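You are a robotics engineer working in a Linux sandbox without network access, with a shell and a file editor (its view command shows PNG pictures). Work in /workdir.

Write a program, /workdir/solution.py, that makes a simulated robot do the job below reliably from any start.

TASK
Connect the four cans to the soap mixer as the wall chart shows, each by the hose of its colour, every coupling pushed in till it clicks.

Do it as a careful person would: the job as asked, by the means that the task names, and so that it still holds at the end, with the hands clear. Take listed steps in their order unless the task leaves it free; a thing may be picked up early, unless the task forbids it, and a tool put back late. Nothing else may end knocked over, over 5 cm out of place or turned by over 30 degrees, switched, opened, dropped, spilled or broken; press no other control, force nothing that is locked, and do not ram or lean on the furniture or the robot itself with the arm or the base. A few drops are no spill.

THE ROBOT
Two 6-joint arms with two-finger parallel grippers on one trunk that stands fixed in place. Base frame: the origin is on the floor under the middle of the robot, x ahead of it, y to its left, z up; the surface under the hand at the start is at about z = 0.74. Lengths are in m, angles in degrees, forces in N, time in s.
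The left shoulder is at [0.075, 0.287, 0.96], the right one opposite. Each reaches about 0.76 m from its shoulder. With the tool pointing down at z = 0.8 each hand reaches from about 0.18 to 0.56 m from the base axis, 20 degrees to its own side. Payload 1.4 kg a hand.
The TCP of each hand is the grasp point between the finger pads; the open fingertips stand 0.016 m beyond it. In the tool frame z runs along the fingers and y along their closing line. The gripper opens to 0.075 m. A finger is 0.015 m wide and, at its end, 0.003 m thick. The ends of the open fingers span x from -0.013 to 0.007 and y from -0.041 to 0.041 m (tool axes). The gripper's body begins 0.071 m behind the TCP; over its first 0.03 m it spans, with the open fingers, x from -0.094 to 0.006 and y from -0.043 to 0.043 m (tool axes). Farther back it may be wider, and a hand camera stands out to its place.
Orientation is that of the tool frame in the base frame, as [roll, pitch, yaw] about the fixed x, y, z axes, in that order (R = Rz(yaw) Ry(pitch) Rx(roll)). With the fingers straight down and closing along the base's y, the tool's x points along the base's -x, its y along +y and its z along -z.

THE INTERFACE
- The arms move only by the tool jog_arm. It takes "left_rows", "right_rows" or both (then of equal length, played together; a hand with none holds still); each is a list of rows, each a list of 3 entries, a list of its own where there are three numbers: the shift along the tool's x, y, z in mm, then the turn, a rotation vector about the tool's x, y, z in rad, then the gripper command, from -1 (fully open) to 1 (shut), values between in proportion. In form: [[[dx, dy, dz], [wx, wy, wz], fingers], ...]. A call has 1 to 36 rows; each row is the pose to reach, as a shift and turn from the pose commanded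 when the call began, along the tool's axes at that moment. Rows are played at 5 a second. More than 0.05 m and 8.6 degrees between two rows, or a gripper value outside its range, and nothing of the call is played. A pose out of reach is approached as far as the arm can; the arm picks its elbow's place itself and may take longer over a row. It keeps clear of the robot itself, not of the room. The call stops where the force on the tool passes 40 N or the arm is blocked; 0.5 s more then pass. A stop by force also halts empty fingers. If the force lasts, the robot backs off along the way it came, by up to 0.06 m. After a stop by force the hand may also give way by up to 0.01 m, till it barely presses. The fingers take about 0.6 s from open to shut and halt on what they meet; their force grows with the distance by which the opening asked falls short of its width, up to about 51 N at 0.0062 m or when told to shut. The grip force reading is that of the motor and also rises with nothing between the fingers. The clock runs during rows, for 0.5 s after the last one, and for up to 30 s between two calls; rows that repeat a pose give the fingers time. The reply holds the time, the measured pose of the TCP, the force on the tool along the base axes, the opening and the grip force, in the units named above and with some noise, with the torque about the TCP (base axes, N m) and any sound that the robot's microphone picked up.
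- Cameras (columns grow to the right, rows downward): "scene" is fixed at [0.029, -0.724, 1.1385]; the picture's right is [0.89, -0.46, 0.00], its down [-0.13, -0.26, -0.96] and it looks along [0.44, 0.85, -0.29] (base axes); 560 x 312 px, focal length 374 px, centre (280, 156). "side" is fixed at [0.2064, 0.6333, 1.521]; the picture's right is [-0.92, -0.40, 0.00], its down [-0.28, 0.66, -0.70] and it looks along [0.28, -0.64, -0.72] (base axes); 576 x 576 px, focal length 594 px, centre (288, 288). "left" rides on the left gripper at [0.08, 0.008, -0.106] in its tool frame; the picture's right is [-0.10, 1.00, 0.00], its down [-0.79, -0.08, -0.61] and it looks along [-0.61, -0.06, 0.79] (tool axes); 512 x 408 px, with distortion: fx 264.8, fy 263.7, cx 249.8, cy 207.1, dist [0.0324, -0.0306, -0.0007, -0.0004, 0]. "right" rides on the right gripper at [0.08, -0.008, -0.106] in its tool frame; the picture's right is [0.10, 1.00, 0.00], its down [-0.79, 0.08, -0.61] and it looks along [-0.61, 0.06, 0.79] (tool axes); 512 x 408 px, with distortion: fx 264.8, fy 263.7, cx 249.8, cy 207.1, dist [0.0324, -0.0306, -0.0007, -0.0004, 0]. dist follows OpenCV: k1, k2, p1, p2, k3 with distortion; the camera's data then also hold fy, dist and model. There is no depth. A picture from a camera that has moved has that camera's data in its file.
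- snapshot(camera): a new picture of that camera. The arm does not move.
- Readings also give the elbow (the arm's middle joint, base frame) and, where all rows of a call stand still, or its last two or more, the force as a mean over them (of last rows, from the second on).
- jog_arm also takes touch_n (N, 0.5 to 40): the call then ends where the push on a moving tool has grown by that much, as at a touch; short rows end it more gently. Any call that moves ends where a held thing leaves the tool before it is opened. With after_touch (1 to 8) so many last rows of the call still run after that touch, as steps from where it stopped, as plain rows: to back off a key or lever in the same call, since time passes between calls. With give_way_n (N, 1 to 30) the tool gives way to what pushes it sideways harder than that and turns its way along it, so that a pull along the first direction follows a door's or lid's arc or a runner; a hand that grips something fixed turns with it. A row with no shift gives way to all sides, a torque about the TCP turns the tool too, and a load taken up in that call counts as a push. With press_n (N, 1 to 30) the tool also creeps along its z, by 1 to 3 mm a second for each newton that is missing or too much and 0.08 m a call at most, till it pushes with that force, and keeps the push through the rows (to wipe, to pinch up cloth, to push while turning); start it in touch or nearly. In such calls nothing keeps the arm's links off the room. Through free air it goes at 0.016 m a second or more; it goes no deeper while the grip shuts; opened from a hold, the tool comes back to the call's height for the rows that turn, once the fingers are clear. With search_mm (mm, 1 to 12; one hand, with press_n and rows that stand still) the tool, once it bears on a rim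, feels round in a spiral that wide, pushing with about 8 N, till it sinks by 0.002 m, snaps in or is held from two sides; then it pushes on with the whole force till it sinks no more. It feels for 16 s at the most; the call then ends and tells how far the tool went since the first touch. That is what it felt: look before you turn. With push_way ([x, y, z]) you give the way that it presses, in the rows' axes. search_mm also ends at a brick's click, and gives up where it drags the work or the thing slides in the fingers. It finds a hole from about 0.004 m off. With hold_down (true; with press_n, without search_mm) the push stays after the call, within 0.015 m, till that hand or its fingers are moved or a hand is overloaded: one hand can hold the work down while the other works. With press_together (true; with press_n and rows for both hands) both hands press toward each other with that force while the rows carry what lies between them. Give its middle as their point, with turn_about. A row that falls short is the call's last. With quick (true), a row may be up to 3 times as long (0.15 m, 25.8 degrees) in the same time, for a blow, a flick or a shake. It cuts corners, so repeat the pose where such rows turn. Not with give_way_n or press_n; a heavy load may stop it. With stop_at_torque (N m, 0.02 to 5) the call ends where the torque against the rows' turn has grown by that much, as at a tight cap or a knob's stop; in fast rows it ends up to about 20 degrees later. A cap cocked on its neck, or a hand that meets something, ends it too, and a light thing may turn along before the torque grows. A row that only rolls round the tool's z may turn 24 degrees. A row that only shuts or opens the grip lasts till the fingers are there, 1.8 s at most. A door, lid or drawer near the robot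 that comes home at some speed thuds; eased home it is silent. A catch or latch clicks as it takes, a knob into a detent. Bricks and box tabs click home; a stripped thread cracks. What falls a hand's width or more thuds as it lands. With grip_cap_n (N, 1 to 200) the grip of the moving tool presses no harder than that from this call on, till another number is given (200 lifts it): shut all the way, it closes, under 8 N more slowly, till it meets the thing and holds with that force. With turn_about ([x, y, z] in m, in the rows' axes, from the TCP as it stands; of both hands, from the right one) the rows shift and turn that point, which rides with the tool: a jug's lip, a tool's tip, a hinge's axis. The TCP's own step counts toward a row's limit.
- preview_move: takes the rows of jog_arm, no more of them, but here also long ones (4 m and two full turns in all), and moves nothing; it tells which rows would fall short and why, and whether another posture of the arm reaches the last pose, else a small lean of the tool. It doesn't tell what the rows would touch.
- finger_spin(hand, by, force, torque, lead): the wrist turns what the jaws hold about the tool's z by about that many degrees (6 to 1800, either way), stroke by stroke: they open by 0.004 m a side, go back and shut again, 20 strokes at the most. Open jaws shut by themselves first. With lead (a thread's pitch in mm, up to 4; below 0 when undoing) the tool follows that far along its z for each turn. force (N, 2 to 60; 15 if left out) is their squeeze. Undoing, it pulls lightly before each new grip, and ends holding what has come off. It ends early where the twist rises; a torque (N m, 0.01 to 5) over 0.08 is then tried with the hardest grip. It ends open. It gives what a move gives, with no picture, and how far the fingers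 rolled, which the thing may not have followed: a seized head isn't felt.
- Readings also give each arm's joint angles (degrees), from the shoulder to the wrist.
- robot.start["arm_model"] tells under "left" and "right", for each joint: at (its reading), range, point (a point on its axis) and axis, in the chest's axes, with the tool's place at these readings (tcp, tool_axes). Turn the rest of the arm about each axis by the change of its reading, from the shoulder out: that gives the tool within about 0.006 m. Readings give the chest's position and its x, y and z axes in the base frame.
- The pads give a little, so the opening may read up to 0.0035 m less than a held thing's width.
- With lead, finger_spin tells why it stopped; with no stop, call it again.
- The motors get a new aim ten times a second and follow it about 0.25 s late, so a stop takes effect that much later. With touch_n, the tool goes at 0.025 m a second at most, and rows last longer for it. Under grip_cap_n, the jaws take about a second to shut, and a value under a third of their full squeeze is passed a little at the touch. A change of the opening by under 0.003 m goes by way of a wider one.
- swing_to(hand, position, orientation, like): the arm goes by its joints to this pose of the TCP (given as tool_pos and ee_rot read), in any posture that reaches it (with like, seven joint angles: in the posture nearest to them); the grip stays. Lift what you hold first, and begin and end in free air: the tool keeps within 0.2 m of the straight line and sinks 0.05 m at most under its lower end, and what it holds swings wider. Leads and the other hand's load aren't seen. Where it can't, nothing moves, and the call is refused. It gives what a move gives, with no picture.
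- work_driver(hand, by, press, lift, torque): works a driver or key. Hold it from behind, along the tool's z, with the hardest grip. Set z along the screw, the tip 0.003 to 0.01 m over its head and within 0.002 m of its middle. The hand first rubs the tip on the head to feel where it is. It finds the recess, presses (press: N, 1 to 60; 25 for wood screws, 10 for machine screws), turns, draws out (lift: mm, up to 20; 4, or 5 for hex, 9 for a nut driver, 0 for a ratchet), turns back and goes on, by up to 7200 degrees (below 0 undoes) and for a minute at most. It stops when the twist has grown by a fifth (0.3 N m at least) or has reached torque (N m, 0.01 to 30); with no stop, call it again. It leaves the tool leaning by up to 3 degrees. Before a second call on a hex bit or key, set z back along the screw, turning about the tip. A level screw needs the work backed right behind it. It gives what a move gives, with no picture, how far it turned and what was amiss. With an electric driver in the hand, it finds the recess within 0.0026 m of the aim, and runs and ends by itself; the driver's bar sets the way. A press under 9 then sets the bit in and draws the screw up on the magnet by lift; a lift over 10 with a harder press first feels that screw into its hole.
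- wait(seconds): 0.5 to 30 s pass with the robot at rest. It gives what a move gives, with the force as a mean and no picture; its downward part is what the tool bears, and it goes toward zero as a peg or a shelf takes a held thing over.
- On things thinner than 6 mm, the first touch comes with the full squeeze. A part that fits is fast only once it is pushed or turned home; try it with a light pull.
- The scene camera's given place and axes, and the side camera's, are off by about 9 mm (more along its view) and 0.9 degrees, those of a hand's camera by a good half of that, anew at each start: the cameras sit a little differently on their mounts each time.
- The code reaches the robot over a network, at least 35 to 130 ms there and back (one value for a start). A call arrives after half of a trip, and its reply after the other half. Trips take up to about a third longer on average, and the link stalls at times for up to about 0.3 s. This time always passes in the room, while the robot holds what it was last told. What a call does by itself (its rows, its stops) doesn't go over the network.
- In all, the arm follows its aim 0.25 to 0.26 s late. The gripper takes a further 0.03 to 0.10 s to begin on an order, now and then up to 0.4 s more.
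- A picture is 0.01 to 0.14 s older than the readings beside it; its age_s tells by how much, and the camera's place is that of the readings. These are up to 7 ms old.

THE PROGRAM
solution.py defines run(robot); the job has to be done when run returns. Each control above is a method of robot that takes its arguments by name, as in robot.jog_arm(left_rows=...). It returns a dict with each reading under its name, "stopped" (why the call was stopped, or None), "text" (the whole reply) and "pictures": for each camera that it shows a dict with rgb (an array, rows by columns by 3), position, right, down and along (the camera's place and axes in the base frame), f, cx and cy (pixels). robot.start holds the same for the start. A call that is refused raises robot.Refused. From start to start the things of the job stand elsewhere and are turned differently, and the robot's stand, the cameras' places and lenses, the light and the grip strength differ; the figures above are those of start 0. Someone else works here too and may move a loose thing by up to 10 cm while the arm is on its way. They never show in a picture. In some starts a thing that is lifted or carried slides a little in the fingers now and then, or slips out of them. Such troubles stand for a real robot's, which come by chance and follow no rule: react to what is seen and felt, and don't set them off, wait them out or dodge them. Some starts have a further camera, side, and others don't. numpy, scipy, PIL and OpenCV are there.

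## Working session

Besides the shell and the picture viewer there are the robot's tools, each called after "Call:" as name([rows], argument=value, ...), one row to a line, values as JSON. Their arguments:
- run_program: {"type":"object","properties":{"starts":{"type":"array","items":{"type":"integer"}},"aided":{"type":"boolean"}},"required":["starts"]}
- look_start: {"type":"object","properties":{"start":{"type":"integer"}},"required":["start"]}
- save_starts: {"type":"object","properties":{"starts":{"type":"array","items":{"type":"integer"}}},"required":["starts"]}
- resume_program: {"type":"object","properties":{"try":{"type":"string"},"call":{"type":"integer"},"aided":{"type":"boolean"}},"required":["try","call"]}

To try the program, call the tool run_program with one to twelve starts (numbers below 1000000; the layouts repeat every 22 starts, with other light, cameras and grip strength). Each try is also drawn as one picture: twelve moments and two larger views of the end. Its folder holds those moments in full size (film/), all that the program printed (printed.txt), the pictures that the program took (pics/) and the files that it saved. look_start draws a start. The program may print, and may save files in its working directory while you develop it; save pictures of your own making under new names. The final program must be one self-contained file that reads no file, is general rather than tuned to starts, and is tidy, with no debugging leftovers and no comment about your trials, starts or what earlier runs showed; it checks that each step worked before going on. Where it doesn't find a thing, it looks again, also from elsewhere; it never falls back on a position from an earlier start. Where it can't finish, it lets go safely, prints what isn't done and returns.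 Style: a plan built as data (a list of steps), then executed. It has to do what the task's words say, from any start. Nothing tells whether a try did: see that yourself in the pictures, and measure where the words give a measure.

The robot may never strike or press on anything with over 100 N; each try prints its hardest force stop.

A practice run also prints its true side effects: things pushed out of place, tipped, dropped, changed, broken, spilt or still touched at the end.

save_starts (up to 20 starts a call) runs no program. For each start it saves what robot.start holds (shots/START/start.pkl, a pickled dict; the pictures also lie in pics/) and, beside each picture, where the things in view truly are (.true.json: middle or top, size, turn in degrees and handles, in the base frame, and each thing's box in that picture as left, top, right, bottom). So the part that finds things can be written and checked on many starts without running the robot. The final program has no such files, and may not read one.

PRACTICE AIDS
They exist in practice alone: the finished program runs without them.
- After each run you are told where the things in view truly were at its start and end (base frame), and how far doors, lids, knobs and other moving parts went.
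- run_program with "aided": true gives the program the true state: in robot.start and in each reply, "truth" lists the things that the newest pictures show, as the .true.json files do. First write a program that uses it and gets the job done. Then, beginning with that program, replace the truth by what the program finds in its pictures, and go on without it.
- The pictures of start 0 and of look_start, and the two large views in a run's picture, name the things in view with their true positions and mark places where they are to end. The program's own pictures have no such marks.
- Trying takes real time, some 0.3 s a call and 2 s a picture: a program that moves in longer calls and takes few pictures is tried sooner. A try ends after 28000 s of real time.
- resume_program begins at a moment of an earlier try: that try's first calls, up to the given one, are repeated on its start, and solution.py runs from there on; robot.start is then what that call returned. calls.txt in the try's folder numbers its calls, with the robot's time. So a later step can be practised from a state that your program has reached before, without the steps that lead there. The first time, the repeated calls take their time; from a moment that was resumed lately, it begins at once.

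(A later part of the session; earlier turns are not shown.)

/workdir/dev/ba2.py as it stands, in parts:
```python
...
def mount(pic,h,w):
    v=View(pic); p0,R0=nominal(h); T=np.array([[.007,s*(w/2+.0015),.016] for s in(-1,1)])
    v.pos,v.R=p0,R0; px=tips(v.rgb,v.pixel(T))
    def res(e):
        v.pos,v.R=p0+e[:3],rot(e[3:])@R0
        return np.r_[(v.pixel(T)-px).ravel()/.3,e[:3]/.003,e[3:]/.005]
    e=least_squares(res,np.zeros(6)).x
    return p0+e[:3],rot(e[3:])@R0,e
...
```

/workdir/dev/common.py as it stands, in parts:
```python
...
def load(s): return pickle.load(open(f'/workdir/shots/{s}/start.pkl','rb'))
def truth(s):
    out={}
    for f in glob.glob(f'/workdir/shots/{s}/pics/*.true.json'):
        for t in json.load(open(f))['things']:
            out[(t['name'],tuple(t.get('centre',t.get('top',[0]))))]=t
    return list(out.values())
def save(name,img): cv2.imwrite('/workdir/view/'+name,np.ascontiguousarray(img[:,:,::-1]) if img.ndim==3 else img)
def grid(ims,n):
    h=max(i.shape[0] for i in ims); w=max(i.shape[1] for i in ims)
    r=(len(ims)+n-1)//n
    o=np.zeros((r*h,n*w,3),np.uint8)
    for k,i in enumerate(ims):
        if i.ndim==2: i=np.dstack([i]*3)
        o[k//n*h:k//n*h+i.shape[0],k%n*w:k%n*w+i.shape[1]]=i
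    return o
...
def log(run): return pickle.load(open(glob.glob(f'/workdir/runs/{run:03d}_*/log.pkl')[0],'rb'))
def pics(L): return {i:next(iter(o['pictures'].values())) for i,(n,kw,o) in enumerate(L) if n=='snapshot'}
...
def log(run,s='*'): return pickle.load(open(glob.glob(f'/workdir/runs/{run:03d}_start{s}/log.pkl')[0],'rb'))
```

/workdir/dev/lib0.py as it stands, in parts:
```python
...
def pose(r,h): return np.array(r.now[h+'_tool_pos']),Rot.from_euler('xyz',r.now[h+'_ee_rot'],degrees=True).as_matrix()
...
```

View /workdir/view/a.png

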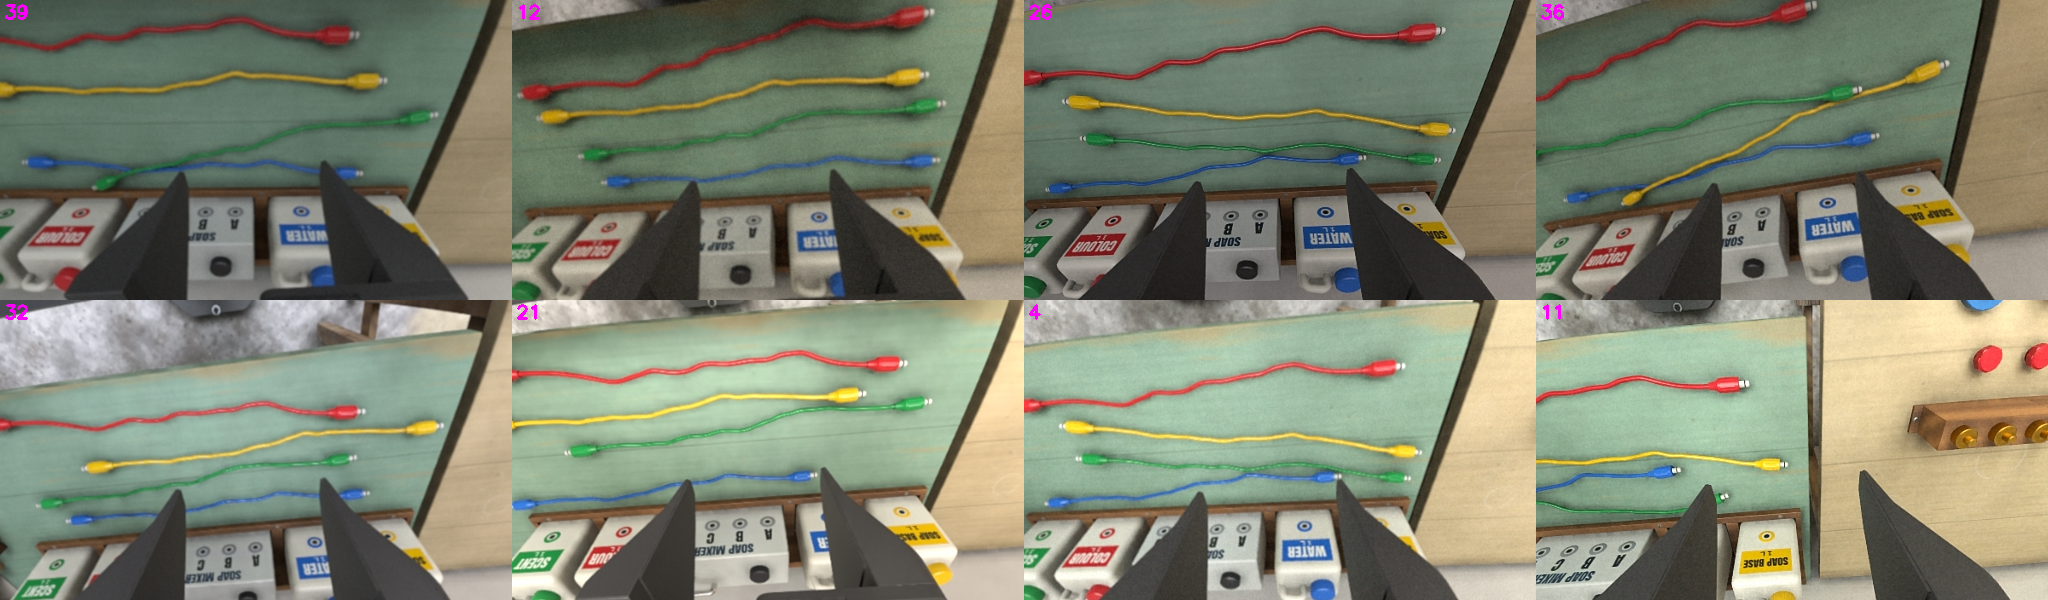

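```bash
mkdir -p /workdir/src; cd /workdir/src; cat > 00_head.py <<'E'
"""Connects the four cans to the soap mixer, each by the hose of its colour, as the wall chart shows.

Lengths are in m and angles in rad. A pose is a pair (position, axes) in the base frame.
"""
import itertools
from dataclasses import dataclass

import cv2
import numpy as np
from scipy.optimize import least_squares
from scipy.spatial.transform import Rotation

DEG = np.pi / 180
UP = np.array([0.0, 0.0, 1.0])
BENCH_Z = 0.74

# Hue and its tolerance (degrees) and least saturation of each hose.
COLOURS = {"yellow": (49, 13, 0.52), "blue": (216, 16, 0.42), "red": (358, 11, 0.42), "green": (138, 16, 0.43)}

# The rack's frame: x into the front faces, y to the left of the mixer's middle, z up from the bench.
PORT_Y = (0.315, 0.185, 0.075, 0.025, -0.025, -0.075, -0.185, -0.315)
PORT_Z = 0.055
CAN_PORTS, MIXER_PORTS = (0, 1, 6, 7), (2, 3, 4, 5)
WALL_X = 0.155

# A coupling's outline as (place along its axis, radius), from its middle towards the nipple.
RADIUS, SHOULDER, NIPPLE_END = 0.009, 0.0135, 0.0265
BODY = ((SHOULDER, 0.0082), (0.0125, 0.0087), (0.009, RADIUS), (-0.010, RADIUS), (-0.0135, 0.0087), (-0.0145, 0.0078))
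TAPER = ((-0.0145, 0.0063), (-0.0265, 0.004))
NIPPLE = ((SHOULDER, 0.0041), (0.025, 0.0041), (NIPPLE_END, 0.003))

FULL_OPENING = 0.075
FINGERTIP = np.array([0.007, 0.0, 0.016])


class Failed(Exception):
    """A step did not work."""


E
cat > 10_geometry.py <<'E'
# ---------------------------------------------------------------- geometry

def unit(v):
    return np.asarray(v, float) / np.linalg.norm(v)


def rot(vector):
    return cv2.Rodrigues(np.asarray(vector, float))[0]


def rotvec(matrix):
    return Rotation.from_matrix(matrix).as_rotvec()


def cross(a, b):
    return np.array([a[1] * b[2] - a[2] * b[1], a[2] * b[0] - a[0] * b[2], a[0] * b[1] - a[1] * b[0]])


def wrap(angle):
    return (angle + np.pi) % (2 * np.pi) - np.pi


def level(heading):
    return np.array([np.cos(heading), np.sin(heading), 0.0])


def heading_of(way):
    return np.arctan2(way[1], way[0])


def turn_between(a, b, axis):
    return np.arctan2(cross(a, b) @ axis, a @ b - (a @ axis) * (b @ axis))


FINGERS_DOWN = np.diag([-1.0, 1.0, -1.0])


def tool_axes(heading, tilt, roll=0.0):
    """Fingers raised from straight down by tilt towards heading, then rolled about that heading."""
    return rot([0, 0, heading]) @ rot([roll, 0, 0]) @ rot([0, -tilt, 0]) @ FINGERS_DOWN


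def tool_angles(axes):
    heading, roll, pitch = Rotation.from_matrix(axes @ FINGERS_DOWN).as_euler("ZXY")
    return np.array([heading, -pitch, roll])


class Kinematics:
    """Forward and inverse kinematics of one arm, from the model that the robot gives."""
    JOINTS = [0, 1, 3, 4, 5, 6]

    def __init__(self, start, side):
        model = start["arm_model"][side]
        origin, chest = np.array(start["chest position"]), np.array(start["chest axes"])
        self.at = np.radians(model["at"])[self.JOINTS]
        self.limits = np.radians(model["range"])[self.JOINTS]
        self.point = origin + np.array(model["point"])[self.JOINTS] @ chest
        self.axis = np.array([unit(a) for a in np.array(model["axis"])[self.JOINTS] @ chest])
        self.tcp = origin + np.array(model["tcp"]) @ chest
        self.axes = Rotation.from_matrix((np.array(model["tool_axes"]) @ chest).T).as_matrix()
        self.wrist = self.point[5] + self.axis[5] * ((self.point[4] - self.point[5]) @ self.axis[5])
        self.wrist_in_tool = self.axes.T @ (self.wrist - self.tcp)

    def chain(self, joints):
        """The tool's position and axes, and a point and the axis of each joint."""
        turn, shift, points, axes = np.eye(3), np.zeros(3), [], []
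        for point, axis, change in zip(self.point, self.axis, joints - self.at):
            points.append(turn @ point + shift)
            axes.append(turn @ axis)
            step = rot(axis * change)
            turn, shift = turn @ step, turn @ (point - step @ point) + shift
        return turn @ self.tcp + shift, turn @ self.axes, points, axes

    def forward(self, joints):
        return self.chain(joints)[:2]

    def inverse(self, pose):
        """The joint angles with the elbow up, or None where the pose is too far away."""
        point, axis = self.point, self.axis
        wrist = pose[0] + pose[1] @ self.wrist_in_tool
        swivel = turn_between(cross(axis[1], UP), wrist - point[0], axis[0])
        back = rot(-axis[0] * swivel)
        wrist, rest = point[0] + back @ (wrist - point[0]), back @ pose[1] @ self.axes.T
        pitch = turn_between(axis[5], rest @ axis[5], axis[1])
        pitched = rot(axis[1] * pitch)
        yaw = turn_between(axis[5], pitched.T @ rest @ axis[5], axis[4])
        roll = turn_between(axis[4], rot(-axis[4] * yaw) @ pitched.T @ rest @ axis[4], axis[5])
        goal = wrist - pitched @ (self.wrist - point[3]) - point[1]
        upper, fore = point[2] - point[1], point[3] - point[2]
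        cosine = (goal @ goal - upper @ upper - fore @ fore) / (2 * np.sqrt((upper @ upper) * (fore @ fore)))
        if abs(cosine) > 1:
            return None
        elbow = np.arccos(cosine) - turn_between(upper, fore, axis[1])
        shoulder = turn_between(upper + rot(axis[1] * elbow) @ fore, goal, axis[1])
        middle = self.limits.mean(1)
        return middle + wrap(self.at + [swivel, shoulder, elbow, pitch - shoulder - elbow, yaw, roll] - middle)

    def margin(self, joints):
        return np.minimum(joints - self.limits[:, 0], self.limits[:, 1] - joints).min()


class Rack:
    """The tray with the cans and the mixer, standing at (x, y, z, heading)."""

    def __init__(self, place):
        self.origin, self.heading = np.array(place[:3]), place[3]
        self.axes = rot([0, 0, self.heading])
        self.inward = self.axes[:, 0]

    def point(self, x, y, z):
        return self.origin + np.stack(np.broadcast_arrays(x, y, z), -1) @ self.axes.T

    def local(self, points):
        return (points - self.origin) @ self.axes

    def port(self, index):
        return self.point(0.0, PORT_Y[index], PORT_Z)


@dataclass
class Coupling:
    """A coupling's middle and the way in which its nipple points."""
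    centre: np.ndarray
    axis: np.ndarray

    def along(self, distance):
        return self.centre + distance * self.axis

    def frame(self):
        side = unit(cross(UP, self.axis))
        return np.column_stack([self.axis, side, cross(self.axis, side)])

    def surface(self, outline):
        angles = np.arange(0, 360, 15) * DEG
        points = [(place, radius * np.cos(a), radius * np.sin(a)) for place, radius in outline for a in angles]
        return self.centre + np.array(points) @ self.frame().T

    def seen_from(self, pose):
        return Coupling((self.centre - pose[0]) @ pose[1], self.axis @ pose[1])

    def carried_to(self, pose):
        return Coupling(pose[0] + pose[1] @ self.centre, pose[1] @ self.axis)


E
cat > 20_vision.py <<'E'
# ---------------------------------------------------------------- pictures

class View:
    """A picture with its camera's place and lens."""

    def __init__(self, picture):
        self.rgb = np.ascontiguousarray(picture["rgb"], np.float32)
        self.position = np.array(picture["position"], float)
        self.axes = Rotation.from_matrix(np.array([picture[k] for k in ("right", "down", "along")]).T).as_matrix()
        self.focal = np.array([picture["f"], picture.get("fy", picture["f"])], float)
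        self.middle = np.array([picture["cx"], picture["cy"]], float)
        self.dist = np.array(picture.get("dist", np.zeros(5)), float)
        self.hidden = np.zeros(self.rgb.shape[:2], np.uint8)
        hue, saturation, value = cv2.split(cv2.cvtColor(cv2.GaussianBlur(self.rgb, (0, 0), 0.7), cv2.COLOR_RGB2HSV))
        self.masks = {colour: (abs(wrap((hue - h) * DEG)) < spread * DEG) & (saturation > least) & (value > 35)
                      for colour, (h, spread, least) in COLOURS.items()}

    def distort(self, flat):
        x, y = flat[..., 0], flat[..., 1]
        k1, k2, p1, p2, k3 = self.dist
        r2 = np.minimum(x * x + y * y, 2.0)
        gain = 1 + r2 * (k1 + r2 * (k2 + r2 * k3)) + np.clip(2 * (p1 * y + p2 * x), -0.1, 0.1)
        return np.stack([x * gain + p2 * r2, y * gain + p1 * r2], -1)

    def pixel(self, points):
        seen = (np.asarray(points) - self.position) @ self.axes
        return self.distort(seen[..., :2] / np.maximum(seen[..., 2:], 0.01)) * self.focal + self.middle

    def on_plane(self, pixels, point, normal):
        """Where the rays through these pixels meet a plane."""
        flat = goal = (np.asarray(pixels, float) - self.middle) / self.focal
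        for _ in range(4):
            flat = flat + goal - self.distort(flat)
        rays = flat @ self.axes[:, :2].T + self.axes[:, 2]
        return self.position + rays * (((point - self.position) @ normal) / (rays @ normal))[..., None]

    def scale(self, point):
        """Pixels per metre at that point."""
        return self.focal[0] / np.maximum((point - self.position) @ self.axes[:, 2], 0.01)

    def at(self, image, pixels, outside=0.0):
        pixels = np.asarray(pixels, np.float32)
        return cv2.remap(np.asarray(image, np.float32), pixels[..., 0], pixels[..., 1], cv2.INTER_LINEAR,
                         borderValue=outside)

    def sample(self, image, points, outside=0.0):
        return self.at(image, self.pixel(points), outside)

    def shows(self, points):
        """Which of these points are in the picture and not behind the camera's own gripper."""
        return self.sample(self.hidden, np.reshape(points, (1, -1, 3)), 1.0)[0] < 0.5


def best_match(scores):
    """The highest score and its (column, row), between the pixels."""
    row, column = np.unravel_index(scores.argmax(), scores.shape)
    place = np.array([column, row], float)
    for k, line in enumerate((scores[row, max(column - 1, 0):column + 2], scores[max(row - 1, 0):row + 2, column])):
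        if len(line) == 3:
            place[k] += 0.5 * (line[2] - line[0]) / (2 * line[1] - line[0] - line[2] + 1e-9)
    return scores[row, column], place


def guess_rack(views):
    """Roughly the rack's place and each can's colour, by a vote of the coloured caps and labels in all views."""
    step = 0.01
    x, y = np.meshgrid(np.arange(-0.3, 1.2, step), np.arange(-1.1, 1.1, step))
    votes = {}
    for colour, (depth, height) in itertools.product(COLOURS, ((0.0, 0.11), (0.042, 0.16))):
        points = np.dstack([x, y, np.full_like(x, BENCH_Z + height)])
        seen = [v.sample(cv2.morphologyEx(np.uint8(v.masks[colour]), cv2.MORPH_OPEN, np.ones((3, 3))), points)
                for v in views]
        votes[colour, depth] = sum(np.minimum(cv2.GaussianBlur(s, (0, 0), 2.0), 0.6) ** 0.7 for s in seen)
    within_reach = (np.hypot(x, y) > 0.3) & (np.hypot(x, y) < 0.8)
    best = (-1.0, None, None)
    for heading in np.arange(-90, 91, 3) * DEG:
        support = {}
        for port, ((colour, depth), vote) in itertools.product(CAN_PORTS, votes.items()):
            shift = rot([0, 0, heading]) @ [depth, PORT_Y[port] + depth / 2, 0] / step
            moved = cv2.warpAffine(vote, np.array([[1, 0, -shift[0]], [0, 1, -shift[1]]]), x.shape[::-1])
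            support[port, colour] = support.get((port, colour), 0) + moved
        support = {key: np.sqrt(vote) for key, vote in support.items()}
        facing = within_reach & (x * np.cos(heading) + y * np.sin(heading) > 0.3)
        for order in itertools.permutations(COLOURS):
            total = sum(support[key] for key in zip(CAN_PORTS, order)) * facing
            k = total.argmax()
            if total.flat[k] > best[0]:
                best = (total.flat[k], [x.flat[k], y.flat[k], BENCH_Z, heading], dict(zip(CAN_PORTS, order)))
    return best[1:]


def find_port(view, rack, index, reach, colour=None):
    """The pixel of a free port's middle within reach of where it is expected, or None."""
    step, half = 0.0007, 22
    span = np.arange(-half - int(reach / step), half + int(reach / step) + 1) * step
    points = rack.point(0.0, PORT_Y[index] + span[None, :], PORT_Z + span[:, None])
    if not view.shows(points[::half, ::half]).any() or unit(rack.port(index) - view.position) @ rack.inward < 0.35:
        return None
    pixels = view.pixel(points)
    radius = np.hypot(*np.mgrid[-half:half + 1, -half:half + 1]) * step
    ring = 0.2 if colour else 0.7
    pattern = np.float32(np.select([radius < 0.0042, radius < 0.0075, radius < 0.013], [0.2, 0.9, ring], 1.0))
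    pattern = cv2.GaussianBlur(pattern, (0, 0), 0.9 / view.scale(rack.port(index)) / step)
    scores = cv2.matchTemplate(view.at(view.rgb, pixels).min(2), pattern, cv2.TM_CCOEFF_NORMED)
    if colour:
        band = np.float32(abs(radius - 0.0103) < 0.0015)
        scores *= cv2.matchTemplate(view.at(view.masks[colour], pixels), band / band.sum(), cv2.TM_CCORR) > 0.2
    score, place = best_match(scores)
    aside, above = span[half] + place * step
    if score < 0.8 or max(abs(aside), abs(above)) > reach - 2 * step:
        return None
    return view.pixel(rack.point(0.0, PORT_Y[index] + aside, PORT_Z + above))


def find_fingertip(brightness, guess):
    """The pixel at the end of a dark finger before a bright background, or None."""
    zoom, left, top = 8, int(guess[0]) - 35, int(guess[1]) - 35
    patch = cv2.resize(brightness[top:top + 80, left:left + 70], None, fx=zoom, fy=zoom)
    dark = np.uint8(patch < (np.percentile(patch, 3) + np.percentile(patch, 75)) / 2)
    count, labels, stats, _ = cv2.connectedComponentsWithStats(dark)
    if count < 2:
        return None
    rows, columns = np.nonzero(labels == 1 + stats[1:, cv2.CC_STAT_AREA].argmax())
    end = columns[rows < rows.min() + 1.5 * zoom]
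    if rows.min() == 0 or rows.max() < len(patch) - 1 or not 2.5 * zoom < np.ptp(end) < 10 * zoom:
        return None
    return np.array([left + (end.mean() + 0.5) / zoom - 0.5, top + rows.min() / zoom - 0.5])


E
cd ../dev; cat > t_guess.py <<'E'
from common import *
import time
for f in ('00_head','10_geometry','20_vision'): exec(open(f'../src/{f}.py').read())
OFF={'soap base can':.315,'water can':.185,'soap mixer':0,'colour can':-.185,'scent can':-.315}
def station(s):
    for t in truth(s)+truth(s%22):
        if t['name'] in OFF:
            h=np.radians(t['yaw']+90); n=level(h); l=np.cross(UP,n)
            return np.array(t['centre'])-OFF[t['name']]*l-0.0425*n,h
    return np.array([.545,.045,0]),0
for s in range(40):
    P=load(s)['pictures']; o,h=station(s); print(s,end=' ')
    for cams in (('scene','side','left','right'),('scene','left','right'),('scene',)):
        t=time.time(); pl,col=guess_rack([View(P[c]) for c in cams])
        print(np.round((np.array(pl[:2])-o[:2])*1000),round((pl[3]-h)/DEG),''.join(c[0] for c in col.values()),end=' | ')
    print(round(time.time()-t,1))
E
python3 t_guess.py
```

```text
0 [ 6. 15.] 0 ybrg | [ 6. 25.] 0 ybrg | [36. 75.] 3 ybrg | 0.6
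1 [-14.   5.] 0 ybrg | [-14.  -5.] 0 ybrg | [-24. -15.] 0 ybrg | 0.6
2 [ 6. 15.] 0 ybrg | [ 6. 15.] 0 ybrg | [26.  5.] 0 ybrg | 0.6
3 [6. 5.] -3 ybrg | [-4. 15.] -3 ybrg | [-14.  35.] 0 ybrg | 0.4
4 [-4. 15.] 0 ybrg | [-14.  15.] 0 ybrg | [26. 35.] 6 ybrg | 0.6
5 [-4. 15.] 0 ybrg | [-4. 15.] 3 ybrg | [-4. 35.] 0 ybrg | 0.5
6 [-4. 15.] 0 ybrg | [ 6. 25.] 0 ybrg | [16. 35.] 0 ybrg | 0.5
7 [-4.  5.] 0 ybrg | [-4.  5.] 0 ybrg | [ 6. -5.] 0 ybrg | 0.5
8 [7. 8.] 0 ybrg | [ 17. -12.] -9 ybrg | [-13.  18.] 0 ybrg | 0.5
9 [6. 5.] 0 ybrg | [-4. 15.] 0 ybrg | [  6. -15.] 0 ybrg | 0.5
10 [ 6. -5.] 0 ybrg | [16. -5.] 0 ybrg | [36. 15.] 3 ybrg | 0.5
11 [ 6. -5.] 0 ybrg | [ 6. -5.] 0 ybrg | [ 6. -5.] 0 ybrg | 0.4
12 [ 6. -5.] 0 ybrg | [16. -5.] 0 ybrg | [ 26. -15.] -3 ybrg | 0.5
13 [-4. 15.] 3 ybrg | [-4. 15.] 3 ybrg | [-14.   5.] 0 ybrg | 0.4
14 [ 6. -5.] 0 ybrg | [96. 45.] 3 ybrg | [ 26. -25.] 0 ybrg | 0.4
15 [-4.  5.] 0 ybrg | [ 6. 15.] 0 ybrg | [-24. -15.] 0 ybrg | 0.4
16 [-4. -5.] 0 ybrg | [-4. -5.] 0 ybrg | [-14.  -5.] 0 ybrg | 0.4
17 [-14.  -5.] -3 ybrg | [-4. -5.] -3 ybrg | [ 56. 205.] 66 ybgr | 0.4
18 [-25.   5.] 0 ybrg | [-35.  25.] 0 ybrg | [-35.  45.] 0 ybrg | 0.4
19 [ 6. -5.] 0 ybrg | [-4. -5.] -3 ybrg | [-14.  25.] 0 ybrg | 0.4
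20 [ 6. -5.] 0 ybrg | [ 16. -15.] 0 ybrg | [246.  25.] 42 ybgr | 0.4
21 [ -4. -15.] 0 ybrg | [-14. -15.] 0 ybrg | [ -4. -25.] 0 ybrg | 0.4
22 [5. 5.] 0 ybrg | [5. 5.] 0 ybrg | [5. 5.] 0 ybrg | 0.5
23 [6. 5.] 0 ybrg | [-4. -5.] 0 ybrg | [6. 5.] 0 ybrg | 0.5
24 [6. 5.] 0 ybrg | [-14.   5.] 3 ybrg | [-4. 15.] 0 ybrg | 0.6
25 [ 6. 15.] 0 ybrg | [ 6. 15.] 0 ybrg | [-14.  45.] 0 ybrg | 0.5
26 [-4. 15.] 0 ybrg | [-4. 15.] 0 ybrg | [ 6. 15.] 0 ybrg | 0.4
27 [-4. -5.] 0 ybrg | [-14.   5.] 0 ybrg | [-14.   5.] 0 ybrg | 0.4
28 [-5. -5.] 0 ybrg | [-5.  5.] 0 ybrg | [-5.  5.] 0 ybrg | 0.4
29 [-4. 15.] 0 ybrg | [-4. 15.] 0 ybrg | [36. 15.] 6 ybrg | 0.4
30 [-3. -2.] 0 ybrg | [-3. -2.] 0 ybrg | [-3. -2.] 0 ybrg | 0.4
31 [ 5. 15.] 0 ybrg | [ 5. 15.] 3 ybrg | [-5. -5.] 0 ybrg | 0.4
32 [-4. -5.] 0 ybrg | [-4. -5.] -3 ybrg | [ 6. -5.] 0 ybrg | 0.4
33 [ -5. -15.] -3 ybrg | [  5. -25.] -3 ybrg | [ -5. -15.] 0 ybrg | 0.4
34 [-4. 15.] 0 ybrg | [ 6. 15.] 0 ybrg | [206.  65.] -42 ybgr | 0.4
35 [-5. 15.] 3 ybrg | [-5. 25.] 3 ybrg | [-15.  15.] 0 ybrg | 0.4
36 [-4.  5.] 0 ybrg | [-4. 15.] 3 ybrg | [-24. -55.] 0 ybrg | 0.4
37 [ 6. 15.] 0 ybrg | [-4.  5.] 0 ybrg | [-14.  -5.] 0 ybrg | 0.4
38 [-14.  -5.] 0 ybrg | [-24. -15.] 0 ybrg | [146. -25.] -33 ybrg | 0.6
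39 [-4.  5.] 0 ybrg | [-14.  -5.] 0 ybrg | [-14.   5.] 0 ybrg | 0.4
```

```bash
cd /workdir/src; cat > 30_arm.py <<'E'
# ---------------------------------------------------------------- the arms

JOINT_PLAY = np.radians([0.3, 0.3, 0.4, 0.7, 0.4, 0.4])
JOINT_OFFSET = np.radians([1.2, 1.5, 1.5, 2.0, 2.0, 2.0])


class Arm:
    """One arm with its gripper and camera. Its poses are true ones: the readings plus the joints' offsets."""

    def __init__(self, robot, readings, side):
        self.robot, self.readings, self.side = robot, readings, side
        self.sign = 1 if side == "left" else -1
        self.kinematics = Kinematics(robot.start, side)
        self.offsets, self.play = np.zeros(6), np.zeros(6)
        self.opening = FULL_OPENING
        camera, (position, axes) = View(robot.start["pictures"][side]), self.read_pose()
        self.mount = (camera.position - position) @ axes, axes.T @ camera.axes

    def call(self, tool, **arguments):
        reply = getattr(self.robot, tool)(**arguments)
        self.readings.update(reply)
        return reply

    def read(self, name):
        return np.array(self.readings[f"{self.side}_{name}"], float)

    def read_pose(self):
        return self.read("tool_pos"), Rotation.from_euler("xyz", self.read("ee_rot"), degrees=True).as_matrix()

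    def read_joints(self):
        """The joint readings, refined by the finer reading of the tool's pose."""
        joints, (position, axes) = np.radians(self.read("joint angles"))[Kinematics.JOINTS], self.read_pose()
        tcp, tool, points, ways = self.kinematics.chain(joints)
        jacobian = np.hstack([np.cross(ways, tcp - np.array(points)), 0.1 * np.array(ways)]).T
        miss = np.r_[position - tcp, 0.1 * rotvec(axes @ tool.T)]
        return joints + np.linalg.solve(jacobian.T @ jacobian + 1e-4 * np.eye(6), jacobian.T @ miss)

    def joints(self):
        return self.read_joints() + self.offsets + self.play

    def pose(self):
        return self.kinematics.forward(self.joints())

    def place_camera(self, view, errors):
        position, axes = self.kinematics.forward(view.joints + errors)
        view.position, view.axes = position + axes @ self.mount[0], axes @ self.mount[1]

    def look(self):
        view = View(self.call("snapshot", camera=self.side)["pictures"][self.side])
        view.joints = self.read_joints()
        self.place_camera(view, self.offsets + self.play)
        return view

    def calibrate_mount(self, views):
        """Finds where the camera sits on the gripper from the open fingertips; tells whether that worked."""
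        view, (position, axes) = views[-1], self.mount
        tips = FINGERTIP + np.outer([-1, 1], [0, self.read("gripper_width") / 2 + 0.0015, 0])
        brightness = np.max([v.rgb.max(2) for v in views], 0)

        def tip_pixels(change):
            view.position, view.axes = position + change[:3], rot(change[3:]) @ axes
            return view.pixel(tips)

        seen = [find_fingertip(brightness, guess) for guess in tip_pixels(np.zeros(6))]
        if any(tip is None for tip in seen):
            return False
        fit = least_squares(lambda c: np.r_[(tip_pixels(c) - seen).ravel() / 0.3, c[:3] / 0.004, c[3:] / 0.006],
                            np.zeros(6))
        if fit.cost < 14:
            self.mount = position + fit.x[:3], rot(fit.x[3:]) @ axes
        return fit.cost < 14


def port_misses(view, rack, ports):
    """How far the ports seen (index: pixel) lie from where the rack has them, in standard deviations."""
    places = np.array([rack.port(index) for index in ports])
    deviation = 0.3 + 0.0005 * view.scale(places)
    return ((view.pixel(places) - list(ports.values())) / deviation[:, None]).ravel()


def calibrate(arms, rough_place, sightings):
    """Fits the rack's place and the arms' joint offsets to sightings (arm, view, ports). Returns the rack."""
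    spread = np.r_[0.03, 0.03, 0.003, 5 * DEG, np.tile(JOINT_OFFSET, len(arms)), np.tile(JOINT_PLAY, len(sightings))]

    def unpack(scaled):
        values = scaled * spread
        errors = values[4:].reshape(-1, 6)
        for arm, offsets in zip(arms, errors):
            arm.offsets = offsets
        for (arm, view, _), play in zip(sightings, errors[len(arms):]):
            arm.place_camera(view, arm.offsets + play)
        return Rack(rough_place + values[:4])

    def misses(scaled):
        rack = unpack(scaled)
        return np.concatenate([scaled] + [port_misses(view, rack, ports) for _, view, ports in sightings])

    return unpack(least_squares(misses, np.zeros(len(spread)), loss="soft_l1", f_scale=2.5, max_nfev=25).x)


E
cd ../dev; cat > off.py <<'E'
from common import *
import time
for f in sorted(glob.glob('/workdir/src/[0-8]*.py')): exec(compile(open(f).read(),f,'exec'))
class Replay:
    def __init__(s,L): s.L=L; s.start=L[0][2]; s.i=0; s.readings=dict(s.start); s.arms={h:Arm(s,s.readings,h) for h in('left','right')}
    def snapshot(s,camera): return s.L[s.i][2]
    def view(s,i):
        s.i=i; j=i
        while 't' not in s.L[j][2]: j-=1
        s.readings.update(s.L[j][2]); a=s.arms[s.L[i][1]['camera']]; return a,a.look()
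def gridded(v,o,a,b,ra,rb,s=0.0005,g=.02):
    A=np.arange(*ra,s); B=np.arange(*rb,s)
    im=np.uint8(v.sample(v.rgb,o+A[None,:,None]*np.array(a)+B[:,None,None]*np.array(b))).copy()
    for x in np.arange(np.ceil(ra[0]/g),ra[1]/g-1e-6):
        c=int((x*g-ra[0])/s); im[::3,c]=(0,255,255); cv2.putText(im,str(round(x*g*100)),(c,12),0,.4,(255,0,255))
    for x in np.arange(np.ceil(rb[0]/g),rb[1]/g-1e-6):
        c=int((x*g-rb[0])/s); im[c,::3]=(0,255,255); cv2.putText(im,str(round(x*g*100)),(0,c),0,.4,(255,0,255))
    return im
def calib4(s,verbose=True):
    L=log(4,s); P=pics(L); r=Replay(L); place,cols=guess_rack([View(p) for p in L[0][2]['pictures'].values()]); rack=Rack(place); S=[]
    for h in ('left','right'):
        ids=[i for i in P if L[i][1]['camera']==h]
        ok=r.arms[h].calibrate_mount([r.view(i)[1] for i in ids[:2]])
        for i in ids[1:5]:
            a,v=r.view(i); ports={}
            for idx,reach in ((CAN_PORTS,.1),(range(8),.02)):
                for k in idx:
                    px=find_port(v,rack,k,reach,cols.get(k))
                    if px is not None: ports[k]=px
                if ports: rack=calibrate(list(r.arms.values()),np.array(place),S+[(a,v,ports)])
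            if ports: S.append((a,v,ports))
            if verbose: print(ok,h,i,list(ports),end='; ')
    if verbose: print('\n',s,rack.origin,rack.heading/DEG,[np.round(a.offsets/DEG,1) for a in r.arms.values()],max(abs(port_misses(v,rack,p)).max() for a,v,p in S))
    return r,rack,cols,S
E
cat > t_cal.py <<'E'
from off import *
for s in (1,3,4,5,11,0):
    t=time.time(); r,rack,cols,S=calib4(s); print(time.time()-t)
X,Y,Z=np.eye(3)
a,v,_=S[3]; a2,v2,_=S[2]; v0=S[0][1]
ims=[gridded(v,rack.point(0,.185+.052,0),X,-Z,(-.05,.17),(-.2,.02)),gridded(v2,rack.point(0,0,0),-Y,-Z,(-.40,-.04),(-.2,.02),0.0006),gridded(v0,rack.point(.155,0,0),-Y,-Z,(-.22,.22),(-.4,-.08),.0007)]
a,vv=r.view(4); p,R=a.pose(); vv.rgb=255*(vv.rgb/255)**.6
ims.append(gridded(vv,p+.007*R[:,0],R[:,1],R[:,2],(-.08,.08),(-.1,.03),.0003,.01))
a,vv=r.view(26); ims.append(gridded(vv,rack.origin,X,-Y,(-.4,.1),(-.7,-.25),.001))
a,vv=r.view(57); ims.append(gridded(vv,rack.origin,X,-Y,(-.4,.1),(.25,.7),.001))
save('a.png',grid(ims,3))
E
python3 t_cal.py
```

```text
True left 6 [1, 6, 7, 2, 3, 4, 5]; True left 8 [0, 1, 6, 3, 4, 5]; True left 10 [1, 2, 3]; True left 12 [0, 1]; True right 37 [7, 3, 4, 5, 6]; True right 39 [1, 6, 7, 2, 3, 4]; True right 41 [6, 7, 4, 5]; True right 43 [6, 7]; 
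 1 [0.501  0.1389 0.7386] -0.7414822901928124 [array([ 0.3, -0.5, -0.1, -1.2, -0.8,  2.1]), array([ 0.3, -0. , -0. ,  0. ,  2.7,  0.2])] 0.4914019020285918
9.338825464248657
True left 6 [0, 1, 6, 2, 3, 4, 5]; True left 8 [0, 1, 6, 3, 4, 5]; True left 10 [1, 2, 3]; True left 12 [0, 1]; True right 37 [1, 6, 7, 2, 3, 4, 5]; True right 39 [0, 6, 7, 2, 3, 4]; True right 41 [6, 4, 5]; True right 43 [6, 7]; 
 3 [ 0.4853 -0.0085  0.7402] -0.16461884409240157 [array([-1.3,  0.1,  0.1,  2.4, -3. ,  2.6]), array([-0.4, -0.2,  0.1,  2.7,  0.4, -1. ])] 0.43310817411622254
11.251773118972778
True left 6 [0, 1, 6, 2, 3, 4, 5]; True left 8 [0, 1, 6, 2, 3, 4, 5]; True left 10 [0, 1, 2, 3]; True left 12 [0, 1]; True right 37 []; True right 39 [7, 2, 3, 4, 6]; True right 41 [6, 7, 4, 5]; True right 43 [6, 7]; 
 4 [0.5571 0.094  0.7394] 0.04061771682500653 [array([-0.7, -0.4, -0.6, -1.5, -1.7,  0.7]), array([-0.7,  0.1, -0.4, -1.6, -0.5,  1.3])] 0.5133348168342285
7.37693190574646
True left 6 [6, 1, 2, 3, 4, 5]; True left 8 [0, 1, 6, 3, 4, 5]; True left 10 [0, 1, 2, 3]; True left 12 [0, 1]; True right 37 [7, 2, 3, 4, 5, 6]; True right 39 [1, 6, 7, 2, 3, 4]; True right 41 [6, 7, 4, 5]; True right 43 [6, 7]; 
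 5 [0.501  0.0361 0.7391] -1.2716177632529446 [array([ 1.7, -0.5, -0.2, -2. ,  0.8, -1.7]), array([-0.1,  0.6, -0.4,  0.9,  3. ,  1.3])] 0.39590905772906515
10.05877137184143
True left 6 [0, 1, 2, 3, 4, 5]; True left 8 [0, 1, 6, 3, 4, 5]; True left 10 [1, 2]; True left 12 [0, 1]; True right 37 [0, 1, 6, 7, 2, 3, 4, 5]; True right 39 [6, 7, 2, 3]; True right 41 [6, 7, 4, 5]; True right 43 [6, 7]; 
 11 [ 0.5437 -0.0538  0.739 ] -0.008296205466037493 [array([ 0.4,  0.3, -0.3,  1.1,  2.4,  2.5]), array([ 0.7,  0.4, -0.3,  0.8,  0.5, -3.8])] 0.4779105076127245
11.81693720817566
True left 6 []; True left 8 []; True left 10 [0, 1, 2, 3]; True left 12 [0, 1]; True right 37 [1, 2, 3, 4, 5]; True right 39 [0, 1, 6, 7, 2, 3, 4]; True right 41 [6, 4, 5]; True right 43 [6, 7]; 
 0 [ 0.55   -0.0079  0.7387] -0.6913062097934473 [array([ 1.1, -1.3, -0.6, -0.5,  1.3, -0.4]), array([ 0.3,  0.3, -0.4,  0.2,  1.6,  0.6])] 0.3716128121777032
5.634357452392578
```

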